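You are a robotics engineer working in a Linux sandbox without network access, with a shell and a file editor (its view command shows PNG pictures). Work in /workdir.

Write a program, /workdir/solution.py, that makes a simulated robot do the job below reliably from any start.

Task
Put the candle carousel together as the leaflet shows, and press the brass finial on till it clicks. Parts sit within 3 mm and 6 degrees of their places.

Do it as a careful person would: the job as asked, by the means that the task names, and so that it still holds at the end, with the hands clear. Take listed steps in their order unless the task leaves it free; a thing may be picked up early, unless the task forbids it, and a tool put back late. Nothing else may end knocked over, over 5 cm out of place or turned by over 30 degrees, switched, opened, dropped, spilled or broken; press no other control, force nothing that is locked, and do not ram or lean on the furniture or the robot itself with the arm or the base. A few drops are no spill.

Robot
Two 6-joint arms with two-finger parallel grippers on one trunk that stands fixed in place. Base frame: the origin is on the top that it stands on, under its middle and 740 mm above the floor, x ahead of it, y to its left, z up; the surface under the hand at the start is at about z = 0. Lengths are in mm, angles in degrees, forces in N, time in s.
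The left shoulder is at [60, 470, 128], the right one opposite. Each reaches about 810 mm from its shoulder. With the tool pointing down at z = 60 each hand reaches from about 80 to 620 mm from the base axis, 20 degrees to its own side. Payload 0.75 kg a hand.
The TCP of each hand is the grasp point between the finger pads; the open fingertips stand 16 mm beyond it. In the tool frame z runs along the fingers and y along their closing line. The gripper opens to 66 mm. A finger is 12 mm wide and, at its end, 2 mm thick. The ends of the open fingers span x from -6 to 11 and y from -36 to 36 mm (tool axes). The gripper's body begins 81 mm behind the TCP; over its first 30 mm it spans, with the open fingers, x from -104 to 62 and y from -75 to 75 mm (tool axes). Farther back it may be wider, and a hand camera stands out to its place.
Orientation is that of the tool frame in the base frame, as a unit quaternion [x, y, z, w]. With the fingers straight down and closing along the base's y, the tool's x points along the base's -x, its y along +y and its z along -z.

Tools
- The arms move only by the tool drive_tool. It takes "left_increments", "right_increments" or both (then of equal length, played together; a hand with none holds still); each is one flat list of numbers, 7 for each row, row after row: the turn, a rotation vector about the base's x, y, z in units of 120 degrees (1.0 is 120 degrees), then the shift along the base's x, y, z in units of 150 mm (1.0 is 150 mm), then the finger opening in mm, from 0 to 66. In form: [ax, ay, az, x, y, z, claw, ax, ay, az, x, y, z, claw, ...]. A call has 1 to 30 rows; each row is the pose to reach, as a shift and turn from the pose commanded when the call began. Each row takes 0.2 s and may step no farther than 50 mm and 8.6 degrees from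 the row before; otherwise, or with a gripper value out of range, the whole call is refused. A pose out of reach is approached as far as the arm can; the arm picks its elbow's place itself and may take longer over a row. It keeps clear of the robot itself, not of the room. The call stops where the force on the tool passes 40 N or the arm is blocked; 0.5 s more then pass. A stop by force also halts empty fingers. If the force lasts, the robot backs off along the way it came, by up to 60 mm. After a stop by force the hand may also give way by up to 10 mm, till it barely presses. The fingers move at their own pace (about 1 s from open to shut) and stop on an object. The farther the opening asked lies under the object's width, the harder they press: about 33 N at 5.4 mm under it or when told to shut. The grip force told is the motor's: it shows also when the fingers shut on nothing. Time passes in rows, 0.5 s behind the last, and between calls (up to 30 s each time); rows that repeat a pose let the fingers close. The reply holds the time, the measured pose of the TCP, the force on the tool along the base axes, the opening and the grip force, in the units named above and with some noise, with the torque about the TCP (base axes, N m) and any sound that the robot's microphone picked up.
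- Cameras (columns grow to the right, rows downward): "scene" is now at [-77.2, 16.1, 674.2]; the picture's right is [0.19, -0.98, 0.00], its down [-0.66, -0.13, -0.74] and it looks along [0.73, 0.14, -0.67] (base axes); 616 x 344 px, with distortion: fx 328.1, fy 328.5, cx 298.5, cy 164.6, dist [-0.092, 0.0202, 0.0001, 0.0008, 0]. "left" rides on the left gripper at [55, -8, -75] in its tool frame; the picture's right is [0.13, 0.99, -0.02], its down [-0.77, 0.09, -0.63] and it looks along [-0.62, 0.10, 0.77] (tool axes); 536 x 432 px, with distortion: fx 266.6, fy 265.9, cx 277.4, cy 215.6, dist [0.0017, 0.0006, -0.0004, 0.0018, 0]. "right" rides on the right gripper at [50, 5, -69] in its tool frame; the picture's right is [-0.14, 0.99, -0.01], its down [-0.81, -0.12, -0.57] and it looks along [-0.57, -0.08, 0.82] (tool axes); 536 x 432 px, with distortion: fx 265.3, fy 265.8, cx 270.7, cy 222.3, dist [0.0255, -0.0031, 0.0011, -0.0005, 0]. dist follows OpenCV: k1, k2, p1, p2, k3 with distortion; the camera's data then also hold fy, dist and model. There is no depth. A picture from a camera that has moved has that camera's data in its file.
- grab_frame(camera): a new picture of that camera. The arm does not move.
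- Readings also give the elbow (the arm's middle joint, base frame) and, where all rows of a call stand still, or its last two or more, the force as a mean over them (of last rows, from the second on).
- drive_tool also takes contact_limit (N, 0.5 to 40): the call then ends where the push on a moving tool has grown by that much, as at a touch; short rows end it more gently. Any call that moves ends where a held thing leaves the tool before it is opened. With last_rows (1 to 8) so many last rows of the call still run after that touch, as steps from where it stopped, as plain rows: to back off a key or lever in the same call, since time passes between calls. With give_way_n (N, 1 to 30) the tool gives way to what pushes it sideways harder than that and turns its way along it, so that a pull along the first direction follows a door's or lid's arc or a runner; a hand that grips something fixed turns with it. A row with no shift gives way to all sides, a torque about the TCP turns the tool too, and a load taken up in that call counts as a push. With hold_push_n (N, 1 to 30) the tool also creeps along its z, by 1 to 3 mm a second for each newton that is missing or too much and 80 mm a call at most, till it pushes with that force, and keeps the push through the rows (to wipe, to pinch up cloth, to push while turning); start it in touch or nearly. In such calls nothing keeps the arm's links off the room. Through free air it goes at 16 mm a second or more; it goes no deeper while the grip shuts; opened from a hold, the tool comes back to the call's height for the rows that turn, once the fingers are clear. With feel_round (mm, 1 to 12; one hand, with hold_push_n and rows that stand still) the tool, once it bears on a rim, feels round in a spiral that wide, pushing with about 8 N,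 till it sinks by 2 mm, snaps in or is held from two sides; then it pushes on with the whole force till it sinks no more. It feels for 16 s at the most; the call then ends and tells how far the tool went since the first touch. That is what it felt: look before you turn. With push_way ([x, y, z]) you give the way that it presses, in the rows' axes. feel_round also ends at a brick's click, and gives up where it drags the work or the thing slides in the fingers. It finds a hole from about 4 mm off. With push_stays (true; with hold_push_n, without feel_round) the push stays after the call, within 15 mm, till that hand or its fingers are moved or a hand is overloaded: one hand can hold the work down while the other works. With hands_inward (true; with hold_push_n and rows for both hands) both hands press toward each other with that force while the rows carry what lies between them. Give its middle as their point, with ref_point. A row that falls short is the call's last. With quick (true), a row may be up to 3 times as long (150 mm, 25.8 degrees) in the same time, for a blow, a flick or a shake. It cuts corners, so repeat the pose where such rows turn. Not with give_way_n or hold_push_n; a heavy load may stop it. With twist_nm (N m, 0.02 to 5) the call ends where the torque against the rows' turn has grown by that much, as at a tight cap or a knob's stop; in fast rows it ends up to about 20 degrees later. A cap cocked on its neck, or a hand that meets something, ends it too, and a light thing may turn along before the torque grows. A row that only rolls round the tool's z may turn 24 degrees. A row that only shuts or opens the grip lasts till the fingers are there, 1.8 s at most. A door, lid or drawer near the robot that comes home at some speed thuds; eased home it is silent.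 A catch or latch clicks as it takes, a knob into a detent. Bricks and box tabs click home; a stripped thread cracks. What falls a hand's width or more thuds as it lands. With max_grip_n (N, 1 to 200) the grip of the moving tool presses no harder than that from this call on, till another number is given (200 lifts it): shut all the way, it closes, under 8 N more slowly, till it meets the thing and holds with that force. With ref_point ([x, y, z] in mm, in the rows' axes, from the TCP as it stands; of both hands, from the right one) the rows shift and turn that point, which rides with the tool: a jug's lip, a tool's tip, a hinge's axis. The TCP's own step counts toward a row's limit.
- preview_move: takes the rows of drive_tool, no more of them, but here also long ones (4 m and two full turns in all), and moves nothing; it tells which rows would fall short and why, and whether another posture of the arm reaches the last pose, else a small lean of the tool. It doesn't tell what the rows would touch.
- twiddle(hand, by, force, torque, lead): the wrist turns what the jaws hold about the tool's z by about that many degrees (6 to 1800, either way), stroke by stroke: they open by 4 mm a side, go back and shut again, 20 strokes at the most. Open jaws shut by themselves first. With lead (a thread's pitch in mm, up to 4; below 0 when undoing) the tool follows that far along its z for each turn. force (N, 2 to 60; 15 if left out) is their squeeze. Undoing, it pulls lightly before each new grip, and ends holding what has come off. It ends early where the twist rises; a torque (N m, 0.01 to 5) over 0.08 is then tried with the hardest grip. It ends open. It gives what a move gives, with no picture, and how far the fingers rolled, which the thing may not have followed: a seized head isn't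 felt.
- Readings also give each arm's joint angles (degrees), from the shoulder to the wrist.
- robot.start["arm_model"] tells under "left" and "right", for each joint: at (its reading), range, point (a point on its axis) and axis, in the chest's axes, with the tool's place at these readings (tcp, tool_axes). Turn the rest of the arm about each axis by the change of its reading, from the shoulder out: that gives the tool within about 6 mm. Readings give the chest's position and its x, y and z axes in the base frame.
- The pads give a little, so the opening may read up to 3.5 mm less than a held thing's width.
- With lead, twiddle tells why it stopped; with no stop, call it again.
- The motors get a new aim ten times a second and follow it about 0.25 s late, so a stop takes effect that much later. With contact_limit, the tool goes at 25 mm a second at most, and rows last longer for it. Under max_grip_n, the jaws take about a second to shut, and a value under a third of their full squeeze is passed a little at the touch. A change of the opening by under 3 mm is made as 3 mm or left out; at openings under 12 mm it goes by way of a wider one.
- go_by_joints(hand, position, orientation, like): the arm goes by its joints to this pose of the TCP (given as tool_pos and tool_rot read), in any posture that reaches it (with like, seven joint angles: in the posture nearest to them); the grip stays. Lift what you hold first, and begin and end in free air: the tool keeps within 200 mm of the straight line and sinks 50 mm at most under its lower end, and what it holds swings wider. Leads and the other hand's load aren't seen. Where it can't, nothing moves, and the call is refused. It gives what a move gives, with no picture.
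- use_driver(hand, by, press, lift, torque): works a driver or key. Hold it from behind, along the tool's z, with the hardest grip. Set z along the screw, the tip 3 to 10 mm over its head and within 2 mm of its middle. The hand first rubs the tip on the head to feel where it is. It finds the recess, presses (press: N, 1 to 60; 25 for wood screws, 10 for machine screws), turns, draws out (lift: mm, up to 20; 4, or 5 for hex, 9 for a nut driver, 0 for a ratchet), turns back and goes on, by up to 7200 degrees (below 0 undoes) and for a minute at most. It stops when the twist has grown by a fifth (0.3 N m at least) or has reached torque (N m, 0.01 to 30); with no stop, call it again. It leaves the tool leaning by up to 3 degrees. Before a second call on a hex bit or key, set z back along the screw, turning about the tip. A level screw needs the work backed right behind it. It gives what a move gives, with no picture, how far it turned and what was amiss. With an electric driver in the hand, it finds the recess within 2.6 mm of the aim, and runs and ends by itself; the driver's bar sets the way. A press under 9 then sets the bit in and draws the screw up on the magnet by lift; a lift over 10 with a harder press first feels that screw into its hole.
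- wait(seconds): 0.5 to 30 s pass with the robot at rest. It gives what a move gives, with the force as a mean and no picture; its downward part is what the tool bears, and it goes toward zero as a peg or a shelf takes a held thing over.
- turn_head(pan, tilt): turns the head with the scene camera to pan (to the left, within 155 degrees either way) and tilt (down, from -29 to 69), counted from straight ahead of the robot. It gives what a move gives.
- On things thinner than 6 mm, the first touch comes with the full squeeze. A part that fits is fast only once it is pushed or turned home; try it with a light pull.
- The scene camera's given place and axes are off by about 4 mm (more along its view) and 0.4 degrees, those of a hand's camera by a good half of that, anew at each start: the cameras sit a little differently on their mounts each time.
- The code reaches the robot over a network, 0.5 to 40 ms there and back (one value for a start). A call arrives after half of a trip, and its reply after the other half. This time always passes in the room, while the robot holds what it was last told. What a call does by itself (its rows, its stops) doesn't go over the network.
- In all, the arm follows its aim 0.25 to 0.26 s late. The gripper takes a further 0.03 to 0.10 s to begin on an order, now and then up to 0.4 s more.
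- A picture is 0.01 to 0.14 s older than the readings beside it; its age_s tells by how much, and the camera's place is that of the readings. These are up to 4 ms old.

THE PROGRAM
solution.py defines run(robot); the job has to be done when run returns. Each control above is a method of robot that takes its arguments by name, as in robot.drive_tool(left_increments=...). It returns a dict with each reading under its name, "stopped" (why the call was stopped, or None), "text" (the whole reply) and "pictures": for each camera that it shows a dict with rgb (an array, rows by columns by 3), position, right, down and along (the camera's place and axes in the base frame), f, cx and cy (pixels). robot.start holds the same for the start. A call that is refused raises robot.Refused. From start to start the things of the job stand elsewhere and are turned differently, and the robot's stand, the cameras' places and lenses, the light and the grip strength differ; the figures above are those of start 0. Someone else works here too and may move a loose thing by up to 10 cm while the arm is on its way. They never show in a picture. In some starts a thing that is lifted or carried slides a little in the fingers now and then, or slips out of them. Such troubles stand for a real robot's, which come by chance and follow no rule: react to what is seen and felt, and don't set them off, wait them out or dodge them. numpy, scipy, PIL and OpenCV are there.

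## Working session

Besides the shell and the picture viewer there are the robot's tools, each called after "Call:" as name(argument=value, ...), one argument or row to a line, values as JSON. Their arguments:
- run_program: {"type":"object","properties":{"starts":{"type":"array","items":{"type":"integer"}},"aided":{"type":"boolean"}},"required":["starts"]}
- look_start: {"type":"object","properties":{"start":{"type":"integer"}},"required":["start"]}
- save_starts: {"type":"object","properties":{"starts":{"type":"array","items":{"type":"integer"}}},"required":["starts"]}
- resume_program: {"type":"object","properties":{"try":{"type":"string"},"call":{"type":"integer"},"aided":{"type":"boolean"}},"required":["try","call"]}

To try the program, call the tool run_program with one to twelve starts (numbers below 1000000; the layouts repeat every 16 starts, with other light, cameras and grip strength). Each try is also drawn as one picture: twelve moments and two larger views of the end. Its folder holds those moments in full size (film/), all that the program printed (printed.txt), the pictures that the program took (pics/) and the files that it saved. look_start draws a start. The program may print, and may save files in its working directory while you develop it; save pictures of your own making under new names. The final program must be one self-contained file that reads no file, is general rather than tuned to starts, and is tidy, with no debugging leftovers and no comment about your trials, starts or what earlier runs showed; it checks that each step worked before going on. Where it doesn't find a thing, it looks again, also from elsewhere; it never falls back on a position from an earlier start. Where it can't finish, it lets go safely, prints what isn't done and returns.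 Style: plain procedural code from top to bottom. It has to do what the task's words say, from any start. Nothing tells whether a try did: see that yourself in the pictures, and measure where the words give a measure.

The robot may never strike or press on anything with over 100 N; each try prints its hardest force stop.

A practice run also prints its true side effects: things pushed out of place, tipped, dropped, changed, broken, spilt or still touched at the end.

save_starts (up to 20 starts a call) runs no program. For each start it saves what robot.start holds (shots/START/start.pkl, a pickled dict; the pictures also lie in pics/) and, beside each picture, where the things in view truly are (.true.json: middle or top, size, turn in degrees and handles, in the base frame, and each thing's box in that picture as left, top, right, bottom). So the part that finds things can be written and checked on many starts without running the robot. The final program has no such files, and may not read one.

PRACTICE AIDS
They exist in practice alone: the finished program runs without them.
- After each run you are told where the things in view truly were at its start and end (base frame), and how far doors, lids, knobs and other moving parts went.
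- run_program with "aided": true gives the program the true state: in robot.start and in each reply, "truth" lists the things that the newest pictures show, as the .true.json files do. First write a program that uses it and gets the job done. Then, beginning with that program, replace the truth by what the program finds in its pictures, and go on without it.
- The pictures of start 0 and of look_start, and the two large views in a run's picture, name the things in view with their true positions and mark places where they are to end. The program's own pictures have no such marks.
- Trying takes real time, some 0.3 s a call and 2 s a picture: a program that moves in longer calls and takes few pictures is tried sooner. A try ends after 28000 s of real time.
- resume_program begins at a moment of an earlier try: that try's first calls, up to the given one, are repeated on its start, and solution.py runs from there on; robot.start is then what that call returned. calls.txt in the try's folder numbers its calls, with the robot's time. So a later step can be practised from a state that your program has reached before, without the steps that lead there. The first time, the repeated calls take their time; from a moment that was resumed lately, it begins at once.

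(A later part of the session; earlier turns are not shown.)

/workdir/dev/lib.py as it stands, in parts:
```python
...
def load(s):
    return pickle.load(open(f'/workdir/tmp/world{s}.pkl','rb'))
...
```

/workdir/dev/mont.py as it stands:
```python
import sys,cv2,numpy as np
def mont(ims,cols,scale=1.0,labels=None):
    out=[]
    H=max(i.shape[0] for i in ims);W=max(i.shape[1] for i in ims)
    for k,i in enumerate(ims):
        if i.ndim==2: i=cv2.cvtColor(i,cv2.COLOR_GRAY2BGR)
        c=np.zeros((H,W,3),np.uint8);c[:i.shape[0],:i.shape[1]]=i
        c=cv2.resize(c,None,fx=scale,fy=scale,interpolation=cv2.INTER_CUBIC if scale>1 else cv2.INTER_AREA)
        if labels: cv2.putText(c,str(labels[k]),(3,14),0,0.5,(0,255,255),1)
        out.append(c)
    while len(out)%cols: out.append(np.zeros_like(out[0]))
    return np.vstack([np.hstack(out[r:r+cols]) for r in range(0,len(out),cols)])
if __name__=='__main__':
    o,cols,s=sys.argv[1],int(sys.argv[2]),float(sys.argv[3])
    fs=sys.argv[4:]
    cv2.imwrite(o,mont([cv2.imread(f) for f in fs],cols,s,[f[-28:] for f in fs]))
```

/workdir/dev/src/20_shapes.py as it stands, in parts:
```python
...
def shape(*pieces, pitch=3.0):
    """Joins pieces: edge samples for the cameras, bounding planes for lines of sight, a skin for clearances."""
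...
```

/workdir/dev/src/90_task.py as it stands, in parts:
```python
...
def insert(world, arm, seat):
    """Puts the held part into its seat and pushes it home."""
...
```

Call:
run_program(
  starts=[0,15],
  aided=true,
)

```text
start 0: the program ran to its end; ended at 318 s after 255 calls; force stops 0; side effects: none; picture: runs/016_start0/film.png
truly, at the start (base frame, mm): carousel base middle [446.0, 33.0, 20.0], turned 76.0 degrees; turned pillar middle [379.0, -348.0, 68.0], turned 94.0 degrees; little candle middle [439.0, -344.0, 40.0], turned 94.0 degrees; turned pillar middle [375.0, -293.0, 68.0], turned 94.0 degrees; little candle middle [435.0, -288.0, 40.0], turned 94.0 degrees; turned pillar middle [371.0, -237.0, 68.0], turned 94.0 degrees; little candle middle [431.0, -233.0, 40.0], turned 94.0 degrees; turned pillar middle [367.0, -182.0, 68.0], turned 94.0 degrees; little candle middle [427.0, -177.0, 40.0], turned -101.0 degrees; spindle turntable middle [553.0, -315.0, 77.0], turned 94.0 degrees; top cross middle [544.0, -195.0, 20.0], turned 94.0 degrees; little fir tree middle [462.0, 463.0, 32.0], turned 28.0 degrees; toadstool middle [418.0, 491.0, 24.0], turned 0.0 degrees; vane hub middle [637.0, 465.0, 7.0], turned -41.0 degrees; carousel vane middle [444.0, 209.0, 26.0], turned 177.0 degrees; carousel vane middle [447.0, 266.0, 26.0], turned 177.0 degrees
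truly, at the end (base frame, mm): carousel base middle [446.0, 33.0, 20.0], turned 76.0 degrees; turned pillar middle [499.0, 64.0, 71.0], turned -1.0 degrees; turned pillar middle [414.0, 86.0, 71.0], turned -14.0 degrees; little candle middle [435.0, -288.0, 40.0], turned 94.0 degrees; turned pillar middle [371.0, -237.0, 68.0], turned 94.0 degrees; little candle middle [431.0, -233.0, 40.0], turned 94.0 degrees; turned pillar middle [367.0, -182.0, 68.0], turned 94.0 degrees; little candle middle [427.0, -177.0, 40.0], turned -101.0 degrees; spindle turntable middle [446.0, 33.0, 94.0], turned -135.0 degrees; top cross middle [544.0, -195.0, 20.0], turned 94.0 degrees; little fir tree middle [425.0, 13.0, 58.0], turned 169.0 degrees; toadstool middle [466.0, 53.0, 50.0], turned 128.0 degrees; carousel vane middle [444.0, 209.0, 26.0], turned 177.0 degrees; carousel vane middle [447.0, 266.0, 26.0], turned 177.0 degrees; carousel vane middle [450.0, 324.0, 26.0], turned 177.0 degrees; carousel vane middle [632.0, 100.0, 6.0], turned -136.0 degrees
limit
limit
limit
limit
not fitted: ['pillar', 'pillar', 'candle', 'candle', 'candle', 'candle', 'cross', 'hub', 'vane', 'vane', 'vane', 'vane', 'vane', 'vane', 'finial']

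start 15: the program ran to its end; ended at 123 s after 84 calls; force stops 0; side effects: carousel table is still touched; picture: runs/016_start15/film.png
truly, at the start (base frame, mm): carousel base middle [462.0, -2.0, 16.0], turned 106.0 degrees; turned pillar middle [346.0, -344.0, 64.0], turned 86.0 degrees; little candle middle [406.0, -349.0, 36.0], turned 86.0 degrees; turned pillar middle [350.0, -289.0, 64.0], turned 86.0 degrees; little candle middle [410.0, -293.0, 36.0], turned 86.0 degrees; turned pillar middle [354.0, -234.0, 64.0], turned 86.0 degrees; little candle middle [414.0, -238.0, 36.0], turned 86.0 degrees; turned pillar middle [358.0, -178.0, 64.0], turned -28.0 degrees; little candle middle [400.0, -185.0, 36.0], turned -45.0 degrees; spindle turntable middle [523.0, -337.0, 73.0], turned 86.0 degrees; top cross middle [532.0, -217.0, 16.0], turned 86.0 degrees; little fir tree middle [440.0, 455.0, 28.0], turned 107.0 degrees; toadstool middle [383.0, 467.0, 20.0], turned 73.0 degrees; vane hub middle [511.0, 470.0, 3.0], turned -85.0 degrees; carousel vane middle [453.0, 205.0, 22.0], turned -179.0 degrees; carousel vane middle [452.0, 262.0, 22.0], turned -179.0 degrees
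truly, at the end (base frame, mm): carousel base middle [541.0, -10.0, 16.0], turned 107.0 degrees; turned pillar middle [346.0, -344.0, 64.0], turned 86.0 degrees; little candle middle [406.0, -349.0, 36.0], turned 86.0 degrees; turned pillar middle [350.0, -289.0, 64.0], turned 86.0 degrees; little candle middle [410.0, -293.0, 36.0], turned 86.0 degrees; turned pillar middle [354.0, -234.0, 64.0], turned 86.0 degrees; little candle middle [414.0, -238.0, 36.0], turned 86.0 degrees; turned pillar middle [358.0, -178.0, 64.0], turned -28.0 degrees; little candle middle [400.0, -185.0, 36.0], turned -45.0 degrees; spindle turntable middle [419.0, -481.0, 101.0], turned -68.0 degrees; top cross middle [532.0, -217.0, 16.0], turned 86.0 degrees; little fir tree middle [440.0, 455.0, 28.0], turned 107.0 degrees; toadstool middle [383.0, 467.0, 20.0], turned 73.0 degrees; vane hub middle [511.0, 470.0, 3.0], turned -85.0 degrees; carousel vane middle [453.0, 205.0, 22.0], turned -179.0 degrees; carousel vane middle [452.0, 262.0, 22.0], turned -179.0 degrees
the base is not where it was
the base is not where it was
the base is not where it was
the base is not where it was
not fitted: ['spindle', 'toadstool', 'tree', 'pillar', 'pillar', 'pillar', 'pillar', 'candle', 'candle', 'candle', 'candle', 'cross', 'hub', 'vane', 'vane', 'vane', 'vane', 'vane', 'vane', 'finial']
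```

```bash
cd /workdir
cat > dev/snaps.py <<'EOF'
# snaps.py RUN first last [tags] : montage of dev snapshots -> tmp/a.png
import sys,pickle,glob,cv2,numpy as np
d=glob.glob(f'/workdir/runs/{sys.argv[1]}')[0]; a,b=int(sys.argv[2]),int(sys.argv[3]); tags=sys.argv[4:]
f=open(d+'/snaps.pkl','rb'); T=[]
while True:
    try: c,tag,name,j=pickle.load(f)
    except EOFError: break
    if a<=c<=b and (tag in tags or name in tags or not tags and tag!='survey'):
        im=cv2.imdecode(np.frombuffer(j,np.uint8),1)
        if tag=='survey': cv2.imwrite('/workdir/tmp/a.png',im); sys.exit()
        T+=np.split(im,im.shape[1]//320,1)
print(len(T)); T=T[:18]; n=min(6,len(T)); T+=[T[0]*0]*(-len(T)%n)
cv2.imwrite('/workdir/tmp/a.png',np.vstack([np.hstack(T[i:i+n]) for i in range(0,len(T),n)]))
EOF
awk '/=== step 1 /,/=== step 3 /' runs/016_start0/log.txt | cut -c1-190; grep "=== step" runs/016_start0/log.txt | tail -5 | cut -c1-120;  tail -12 runs/016_start15/log.txt | cut -c1-150
```

```text
#47 === step 1 t 45.10 real 91 cpu 48 size 92.66 seated 0 unknown []
#47 PICK spindle right [ 557. -316.    6.] 0.14 [ 30.  39.  66. -35.  84. 108.] tilt 36.00 [ 0.   -0.   64.86] 34.90 13.25 31.65
#49 swing right [ 30.  31.  52. -16.  90. 109.] err [-0.09  0.03  0.11 -0.06 -0.2  -0.11]
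#50 swing right [ 34.  40.  61. -34.  89. 109.] err [-0.05 -0.15 -0.07  0.21 -0.06  0.01]
#51 track spindle True 0.81 322 [2.03 0.62 1.14 0.06 0.79 0.02]
#52 glide right [ 10. -29. -12.] err [ 0.56  0.1  -0.82] F [9.0, 6.3, -0.1]
#53 track spindle True 0.85 274 [-0.12 -0.14 -0.03 -0.09 -0.05 -0.06]
#54 glide right [ 1. -5. -4.] err [0.29 0.44 0.57] F [9.2, 6.1, 0.2]
#54 line_up 0 [-0.32 -0.45 -0.57]
#55 gap 8.20 8.90
#56 glide right [ 0.  0. 22.] err [ 0.93  0.97 -2.2 ] F [-0.8, -0.7, -4.3]
#57 glide right [-1.  4. 13.] err [-0.95  0.4  -2.24] F [-1.4, -0.8, -4.3]
#57 === step 2 t 90.20 real 124 cpu 49 size 92.66 seated 0 unknown []
#58 track spindle True 0.85 237 [-0.03  0.06 -0.03  0.03  0.09 -0.04]
#58 PLACE spindle base [449.  33.  23.] 0.03 [51. 36. 68.  5. 41. -9.] 18.18 32.00
#59 swing left [-18.  48.  64. -73.  88.  16.] err [ 0.03 -0.35  0.28 -0.1  -0.2   0.08]
#60 track base True 0.79 274 [-0.52  0.16 -0.08 -0.   -0.   -0.06]
#61 swing right [ 32.  31.  57. -34.  89.  88.] err [-0.12  0.17 -0.25  0.01  0.15 -0.07]
#62 swing right [ 43.  33.  65. -34.  49.  82.] err [-0.15  0.02  0.2  -0.04 -0.05 -0.42]
#63 swing right [51. 34. 62.  5. 49. -8.] err [-0.06  0.04  0.13  0.16 -0.07 -0.3 ]
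#65 track base True 0.80 294 [ 0.21 -0.38  0.12 -0.    0.   -0.02]
#65 track spindle True 0.78 569 [-0.78 -0.31 -0.99  0.   -0.38 -0.15]
#66 glide right [ -1.  -2. -19.] err [ 0.04 -0.11 -0.62] F [5.6, 8.2, 0.3]
#67 glide right [-0.  0. -6.] err [-0.5  -0.19 -3.02] F [0.9, 1.8, 2.0]
#69 track base True 0.79 380 [ 0.07  0.2  -0.21 -0.   -0.   -0.05]
#69 track spindle True 0.80 568 [-0.23 -0.2   0.11 -0.01  0.09  0.04]
#74 line_up 5 [ 0.19 -0.12  0.71]
#75 enter [0. 0. 0.] [-0.99 -0.28 -0.62] F [0.5, 0.4, 3.0]
#76 enter [0. 0. 0.] [-0.42  0.21 -3.83] F [-1.1, -0.3, 0.9]
#78 track base True 0.80 406 [ 0.    0.1  -0.21  0.   -0.   -0.06]
#78 track spindle True 0.80 561 [ 0.56 -0.14  0.14 -0.03 -0.61 -0.03]
#78 entered [ 0.39  0.18 -3.88] 0.57
#79 glide right [ -0.   0. -14.] err [-0.06 -0.06  1.42] F [-0.3, 1.8, 6.6]
#79 sunk [ 0.18  0.21 -0.07] F [-0.3, 1.8, 6.6]
#82 glide right [-27. -35.  45.] err [ 0.34 -0.72  1.05] F [5.1, 6.7, -0.9]
#84 track base True 0.79 459 [-0.01 -0.28 -0.09 -0.   -0.    0.  ]
#84 track spindle True 0.77 683 [-0.29  0.12  0.15 -0.12  0.17 -0.04]
#84 settle spindle [-0.06  0.14  0.03] 0.17 -0.00
#84 track spindle True 0.77 678 [-0.08  0.04  0.15 -0.01 -0.18  0.01]
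#84 PLACED spindle True
#84 === step 3 t 116.20 real 158 cpu 52 size 92.59 seated 1 unknown []
#226 === step 10 t 289.70 real 411 cpu 69 size 92.62 seated 4 unknown []
#255 === step 11 t 318.00 real 448 cpu 72 size 92.63 seated 5 unknown []
#255 === step 12 t 318.00 real 448 cpu 72 size 92.63 seated 5 unknown []
#255 === step 13 t 318.00 real 448 cpu 72 size 92.63 seated 5 unknown []
#255 === step 14 t 318.00 real 448 cpu 72 size 92.63 seated 5 unknown []
#77 track spindle True 0.83 253 [ 0.07 -0.    0.28  0.07 -0.08  0.08]
#78 glide right [-0.  5. -5.] err [0.19 0.4  0.8 ] F [0.9, -0.8, 2.2]
#78 line_up 0 [-0.18 -0.41 -0.8 ]
#79 gap 8.30 8.90
#80 glide right [ 0.  0. 22.] err [-0.08  0.17 -0.05] F [-0.4, -0.5, -4.9]
#81 glide right [-0. -0. 14.] err [-0.26  0.3  -1.22] F [0.2, 0.7, -5.5]
#81 === step 7 t 120.80 real 156 cpu 45 size 92.71 seated 0 unknown ['pillar', 'pillar']
#82 track spindle True 0.83 227 [ 0.07 -0.26  0.03 -0.13  0.04  0.06]
#82 PLACE spindle base [467.  -2.  20.] 0.03 [51. 37. 65. -7. 48. 14.] 18.15 32.00
#83 swing left [-25.  44.  53. -49.  87.  87.] err [-0.09 -0.23  0.16  0.12 -0.3  -0.16]
#84 track base False 0.12 306 [ 0.  0. -0.  0. -0. -0.]
#84 TROUBLE the base is not where it was
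```

View /workdir/runs/016_start15/film.png

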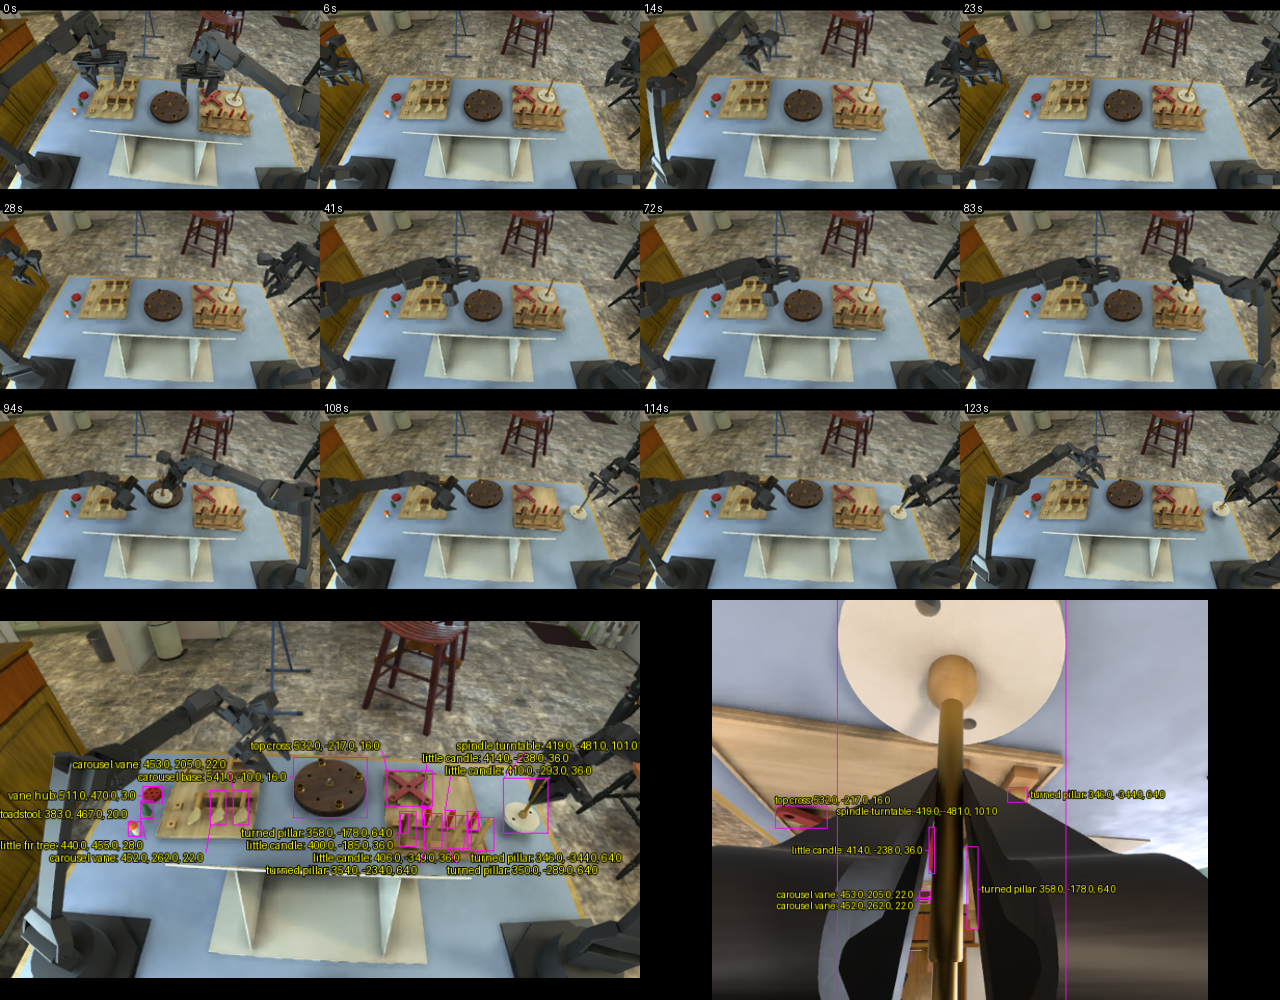

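```bash
cd /workdir; awk '/=== step 3 /,/=== step 11 /' runs/016_start0/log.txt | grep -E "PICK|gap|line_up|enter|sunk|settle|text|False" | cut -c1-130; grep -E "find|still" runs/016_start15/log.txt | cut -d' ' -f3- | tr '\n' ';' | tr -s ' '; python3 dev/snaps.py 016_start15 0 60 survey
```

```text
#84 PICK toadstool left [421. 489.  -1.] 0.11 [  -5.   22.  100.   15.   78. -146.] tilt 24.00 [ 0.    0.   35.74] 51.74 13.36 32.
#91 line_up 0 [-0.16 -0.09 -0.96]
#92 gap 23.80 25.74
#121 line_up 13 [ 0.21  0.09 -0.38]
#122 enter [0. 0. 0.] [ 0.59 -0.42 -3.88] F [-4.2, 3.4, 0.6]
#124 entered [ 0.23 -0.38 -4.05] 1.01
#125 sunk [ 0.26 -0.16 -0.13] F [-3.1, 2.6, 3.3]
#130 settle toadstool [0.29 0.19 0.33] 0.47 -0.00
#130 PICK tree left [466. 462.  -1.] 0.61 [  7.  29.  89. -17.  81. 140.] tilt 24.00 [ 0.    0.   34.26] 50.07 15.68 31.90
#138 line_up 1 [-0.32  0.01 -0.03]
#139 gap 19.40 24.07
#167 line_up 13 [-0.23 -0.19 -4.02]
#168 enter [0. 0. 0.] [ 1.45  0.26 -1.3 ] F [1.3, -5.1, 4.6]
#169 enter [0. 0. 0.] [ 0.47  0.71 -5.82] F [-4.4, 7.4, -0.1]
#171 entered [ 1.23  0.06 -5.82] 0.30
#172 sunk [ 2.14 -0.41  0.  ] F [1.1, -3.2, 5.2]
#175   text ['the left upper arm leant on something, up to 5 N']
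#177 settle tree [0.14 2.13 0.08] 0.02 -0.00
#177 PICK pillar right [ 383. -348.    7.] -34.10 [   3.   16.  100.   31.   93. -135.] tilt 42.00 [  0.     0.   104.67] 42.30 13
#185 line_up 2 [ 0.31 -0.22 -0.95]
#186 gap 14.30 16.30
#205 line_up 3 [ 0.13 -0.15 -0.47]
#206 enter [0. 0. 0.] [-1.   -0.66 -8.44] F [-7.4, -10.0, -1.5]
#208 entered [-1.65 -0.74 -8.8 ] 1.03
#209 sunk [-0.81 -0.88 -0.48] F [-4.4, -5.3, 2.7]
#214 settle pillar [ 0.32 -0.56 -0.29] 0.21 -0.00
#214 PICK pillar right [ 378. -293.    7.] -33.43 [  16.   24.   94.   23.   91. -143.] tilt 36.00 [-0.    0.   59.74] 42.30 13.64
#223 line_up 1 [ 0.37 -0.51  0.06]
#224 gap 14.60 16.30
#245 line_up 7 [-0.12  0.02 -0.05]
#246 enter [0. 0. 0.] [ 1.48  0.26 -0.77] F [0.9, 2.3, 2.3]
#247 enter [0. 0. 0.] [ 0.7  -0.58 -5.47] F [-1.9, -5.2, 0.3]
#249 entered [ 0.36 -0.66 -5.24] 0.68
#250 sunk [ 0.61 -0.29  0.18] F [-0.1, 0.7, 3.0]
#255 settle pillar [ 0.32 -0.09  0.18] 0.13 -0.00
base [463. -2. 11.] 0.24 0.58 303 0.56;leaflet [207. 23. 84.] 0.32 0.79 390 0.79;base 0.56 1377;pillar tray [ 454. -266. 3.] 0.22 0.50 1417 0.48;vane tray [522. 290. 3.] 0.25 0.45 1359 0.45;spindle [ 525. -337. 25.] 0.40 0.72 650 0.74;cross [ 533. -216. 17.] 0.27 0.82 1081 0.82;hub [513. 471. 3.] 0.38 0.84 462 0.85;toadstool [387. 469. 27.] 0.26 0.75 120 0.70;tree [443. 454. 18.] 0.21 0.60 227 0.56;candle [ 408. -347. 32.] 0.27 0.80 127 0.75;candle [ 412. -291. 35.] 0.27 0.77 129 0.72;candle [ 400. -185. 34.] 0.23 0.77 161 0.72;candle [ 416. -238. 35.] 0.20 0.75 150 0.68;pillar [ 346. -344. 64.] 0.29 0.57 359 0.57;vane [450. 320. 24.] 0.32 0.84 415 0.84;vane [584. 322. 23.] 0.34 0.81 445 0.81;vane [585. 264. 24.] 0.30 0.81 420 0.78;vane [587. 207. 24.] 0.25 0.80 379 0.74;vane [451. 263. 24.] 0.29 0.77 405 0.72;vane [453. 206. 24.] 0.24 0.77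 402 0.71;finial [578. 387. 12.] 0.38 0.75 125 0.72;pillar [ 359. -177. 64.] 0.22 0.54 328 0.51;
```

View /workdir/tmp/a.png

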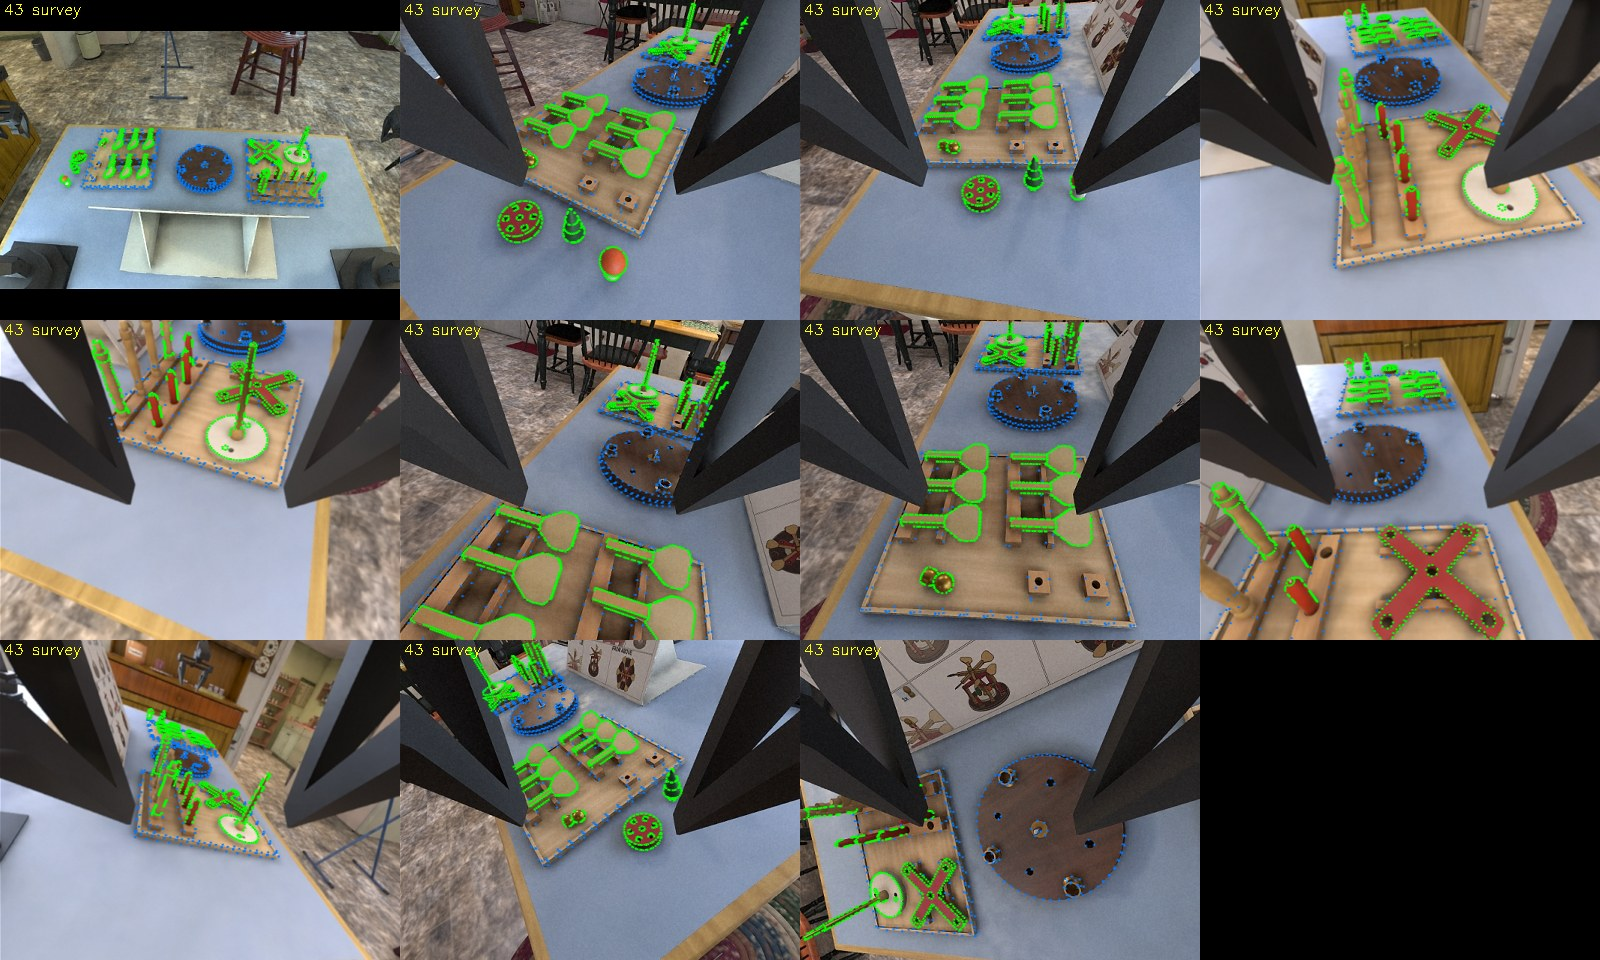

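```bash
cd /workdir; cat > tmp/t.py <<'EOF'
import sys; sys.path.insert(0,'dev')
from lib import *
M=pickle.load(open('runs/016_start0/motion.pkl','rb')); a=Record(name='left')
k=0
for i,(h,q0,goal,q,side,lg,n,fr) in enumerate(M):
    if n<=3 and abs(goal-q0).max()<2 and 18<i<62 and i%1==0:
        k+=1
        if k<40: print(i,h[0],'want',' '.join(f'{x:5.2f}' if abs(x)>1e-6 else '  .  ' for x in goal-q0),'got',' '.join(f'{x:5.2f}' for x in q-q0),'lag',' '.join(f'{x:5.2f}' for x in lg))
print(M[25][1],M[55][1])
EOF
python3 tmp/t.py; grep -E "^#(14[2-9]|17[2-6]) " runs/016_start0/log.txt | grep -v track | cut -c1-150
```

```text
21 l want -0.01 -0.05  1.43 -0.36 -1.80  0.56 got  0.05  0.02  1.50 -0.57 -1.95  0.54 lag  0.06  2.87 -0.08  0.25  0.19 -0.25
22 l want   .     .     .     .     .    0.26 got -0.03 -0.05  0.10  0.06 -0.14  0.32 lag -0.04  1.57  0.51  0.31 -0.12 -0.17
23 l want   .     .     .     .     .   -0.23 got -0.01  0.07 -0.14  0.05  0.15 -0.23 lag -0.02  1.69  0.27  0.30  0.17  0.16
24 l want   .     .     .     .     .    0.03 got  0.00  0.00  0.00  0.00  0.00  0.00 lag -0.01  1.62  0.41  0.25  0.02 -0.24
25 l want   .     .     .     .     .    0.03 got  0.00  0.00  0.00  0.00  0.00  0.00 lag -0.01  1.62  0.41  0.25  0.02 -0.27
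26 l want   .     .     .     .     .    0.03 got  0.00  0.00  0.00  0.00  0.00  0.00 lag -0.01  1.62  0.41  0.25  0.02 -0.30
27 l want   .     .     .     .     .    0.03 got  0.05 -0.07  0.15 -0.16 -0.14  0.12 lag  0.04  1.55  0.56  0.09 -0.11 -0.21
28 l want   .     .     .     .     .   -0.02 got  0.00  0.00  0.00  0.00  0.00  0.00 lag -0.01  1.62  0.41  0.25  0.02 -0.05
29 l want   .     .     .     .     .   -0.02 got  0.00  0.00  0.00  0.00  0.00  0.00 lag -0.01  1.62  0.41  0.25  0.02 -0.05
30 l want   .     .     .     .     .   -0.02 got  0.00  0.00  0.00  0.00  0.00  0.00 lag -0.01  1.62  0.41  0.25  0.02 -0.05
31 l want   .     .     .     .     .   -0.02 got  0.00  0.00  0.00  0.00  0.00  0.00 lag -0.01  1.62  0.41  0.25  0.02 -0.05
32 l want   .     .     .     .     .   -0.02 got  0.00  0.00  0.00  0.00  0.00  0.00 lag -0.01  1.62  0.41  0.25  0.02 -0.05
33 l want   .     .     .     .     .   -0.02 got  0.00  0.00  0.00  0.00  0.00  0.00 lag -0.01  1.62  0.41  0.25  0.02 -0.05
34 l want   .     .     .     .     .   -0.02 got  0.00  0.00  0.00  0.00  0.00  0.00 lag -0.01  1.62  0.41  0.25  0.02 -0.05
35 l want   .     .     .     .     .   -0.02 got  0.00  0.00  0.00  0.00  0.00  0.00 lag -0.01  1.62  0.41  0.25  0.02 -0.05
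36 l want   .    0.82   .     .     .     .   got  0.04  0.85 -0.04 -0.09  0.05  0.02 lag  0.03  0.43  0.36  0.16  0.07 -0.04
37 l want -0.00  0.29  0.67 -0.14 -0.89  0.38 got  0.08  0.20  0.63 -0.38 -0.79  0.46 lag  0.07  0.32 -0.18  0.17  0.40 -0.21
38 l want   .     .     .     .     .     .   got  0.01  0.00  0.03 -0.04 -0.14  0.05 lag  0.00  1.63  0.43  0.21 -0.12 -0.01
41 l want -0.28  0.06  0.95 -0.11 -0.95  0.16 got -0.29  0.10  0.76 -0.29 -0.79  0.53 lag  0.10  0.36 -0.33  0.15  0.31  0.09
42 l want   .    0.11   .    0.21   .   -0.41 got  0.02  0.02  0.09  0.13 -0.11 -0.51 lag  0.00  0.24  0.39 -0.12 -0.17  0.03
47 l want   .    0.18   .   -0.10 -0.40 -0.35 got -0.00  0.50 -0.07 -0.09 -0.02  0.04 lag  0.00  0.59  0.43 -0.11  0.58  0.58
48 l want   .   -0.28   .     .   -0.32 -0.40 got  0.02 -0.13 -0.20  0.08 -0.33 -0.59 lag  0.03  3.05  0.31 -0.21  0.31  0.13
49 l want   .     .     .   -0.15  0.16  0.27 got -0.03 -0.04 -0.03 -0.28  0.30  0.09 lag -0.02  1.61  0.47 -0.25 -0.19 -0.30
50 l want   .     .     .    0.22   .   -0.40 got  0.00  0.07 -0.14  0.10  0.10 -0.32 lag  0.01  1.72  0.36 -0.58  0.10  0.34
51 l want   .     .     .    0.09   .    0.11 got  0.04 -0.10  0.15  0.15 -0.02  0.12 lag  0.05  1.54  0.66 -0.44 -0.02 -0.16
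52 l want   .     .     .   -0.16 -0.18  0.43 got -0.06  0.15 -0.35 -0.15  0.12  0.63 lag -0.05  1.80  0.15 -0.14  0.62  0.03
53 l want   .    0.07   .    0.13   .   -0.20 got  0.04  0.06  0.06  0.38 -0.18 -0.45 lag  0.05  0.34  0.57 -0.23 -0.12  0.04
54 l want   .     .     .   -0.36   .    0.98 got  0.02 -0.01 -0.09 -0.04  0.00  0.41 lag  0.03  1.64  0.42  0.18  0.06 -0.69
55 l want   .     .     .   -0.37  0.18   .   got -0.03 -0.11  0.17 -0.32  0.46 -0.00 lag -0.02  1.54  0.67 -0.01 -0.02 -0.01
56 l want   .     .     .     .   -0.41   .   got -0.02  0.04 -0.02  0.08 -0.53 -0.05 lag -0.01  1.68  0.48 -0.16  0.30 -0.06
57 l want   .     .     .     .    0.14   .   got -0.01  0.00  0.01  0.11 -0.05 -0.03 lag  0.00  1.65  0.51 -0.13 -0.42 -0.04
58 l want   .     .    0.19   .     .   -0.28 got -0.02  0.01  0.37  0.01 -0.01 -0.45 lag -0.01  1.65  0.16 -0.23  0.04  0.05
59 l want   .   -0.24   .     .     .   -0.30 got  0.03 -0.67  0.19  0.01 -0.08 -0.36 lag  0.04  2.52  0.72 -0.23 -0.04  0.12
60 l want   .    0.41   .     .   -0.19  0.42 got -0.01  0.12  0.26  0.10 -0.51  0.38 lag  0.00  0.07  0.78 -0.14  0.07 -0.29
61 l want   .    0.95   .     .     .     .   got  0.01  0.56  0.26  0.07 -0.47  0.06 lag  0.02 -0.11  0.79 -0.16 -0.47  0.02
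[-38.8   42.12  57.3  -21.61  69.37  66.95] [-58.76  47.51  47.37  23.52  78.98 -74.73]
#142 PLACE tree spindle [429.  13.  26.] 0.12 [-59.  47.  50.  23.  77. -75.] 14.53 32.00
#143 swing right [  25.   54.   34.   54.   85. -117.] err [ 0.09  0.12 -0.63 -0.26  0.32 -0.  ]
#145 swing left [ 7. 19. 84. 14. 78. 56.] err [ 0.21 -2.35  0.27 -0.04 -0.84  0.26]
#146 swing left [-59.  25.  77.  21.  78.  -5.] err [ 0.07 -0.19  0.04  0.2   0.1  -0.23]
#147 swing left [-59.  34.  62.  23.  78. -75.] err [ 0.09 -0.22  0.25  0.12 -0.51  0.43]
#172 glide left [-0.  0. -4.] err [ 0.3  -0.68  1.5 ] F [1.1, -3.2, 5.2]
#172 sunk [ 2.14 -0.41  0.  ] F [1.1, -3.2, 5.2]
#175   text ['the left upper arm leant on something, up to 5 N']
#175 glide left [-135.  -36.   93.] err [ 0.87 -0.56  0.36] F [-2.9, 12.0, -4.4]
```

```bash
cd /workdir; wc -l dev/src/*
```

```text
   79 dev/src/10_geometry.py
  122 dev/src/20_shapes.py
  128 dev/src/25_parts.py
  105 dev/src/30_kinematics.py
  154 dev/src/40_estimate.py
  208 dev/src/50_seeing.py
  201 dev/src/60_search.py
   99 dev/src/70_room.py
  141 dev/src/75_motion.py
  225 dev/src/80_looking.py
  189 dev/src/85_plans.py
  249 dev/src/90_task.py
 1900 total
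```

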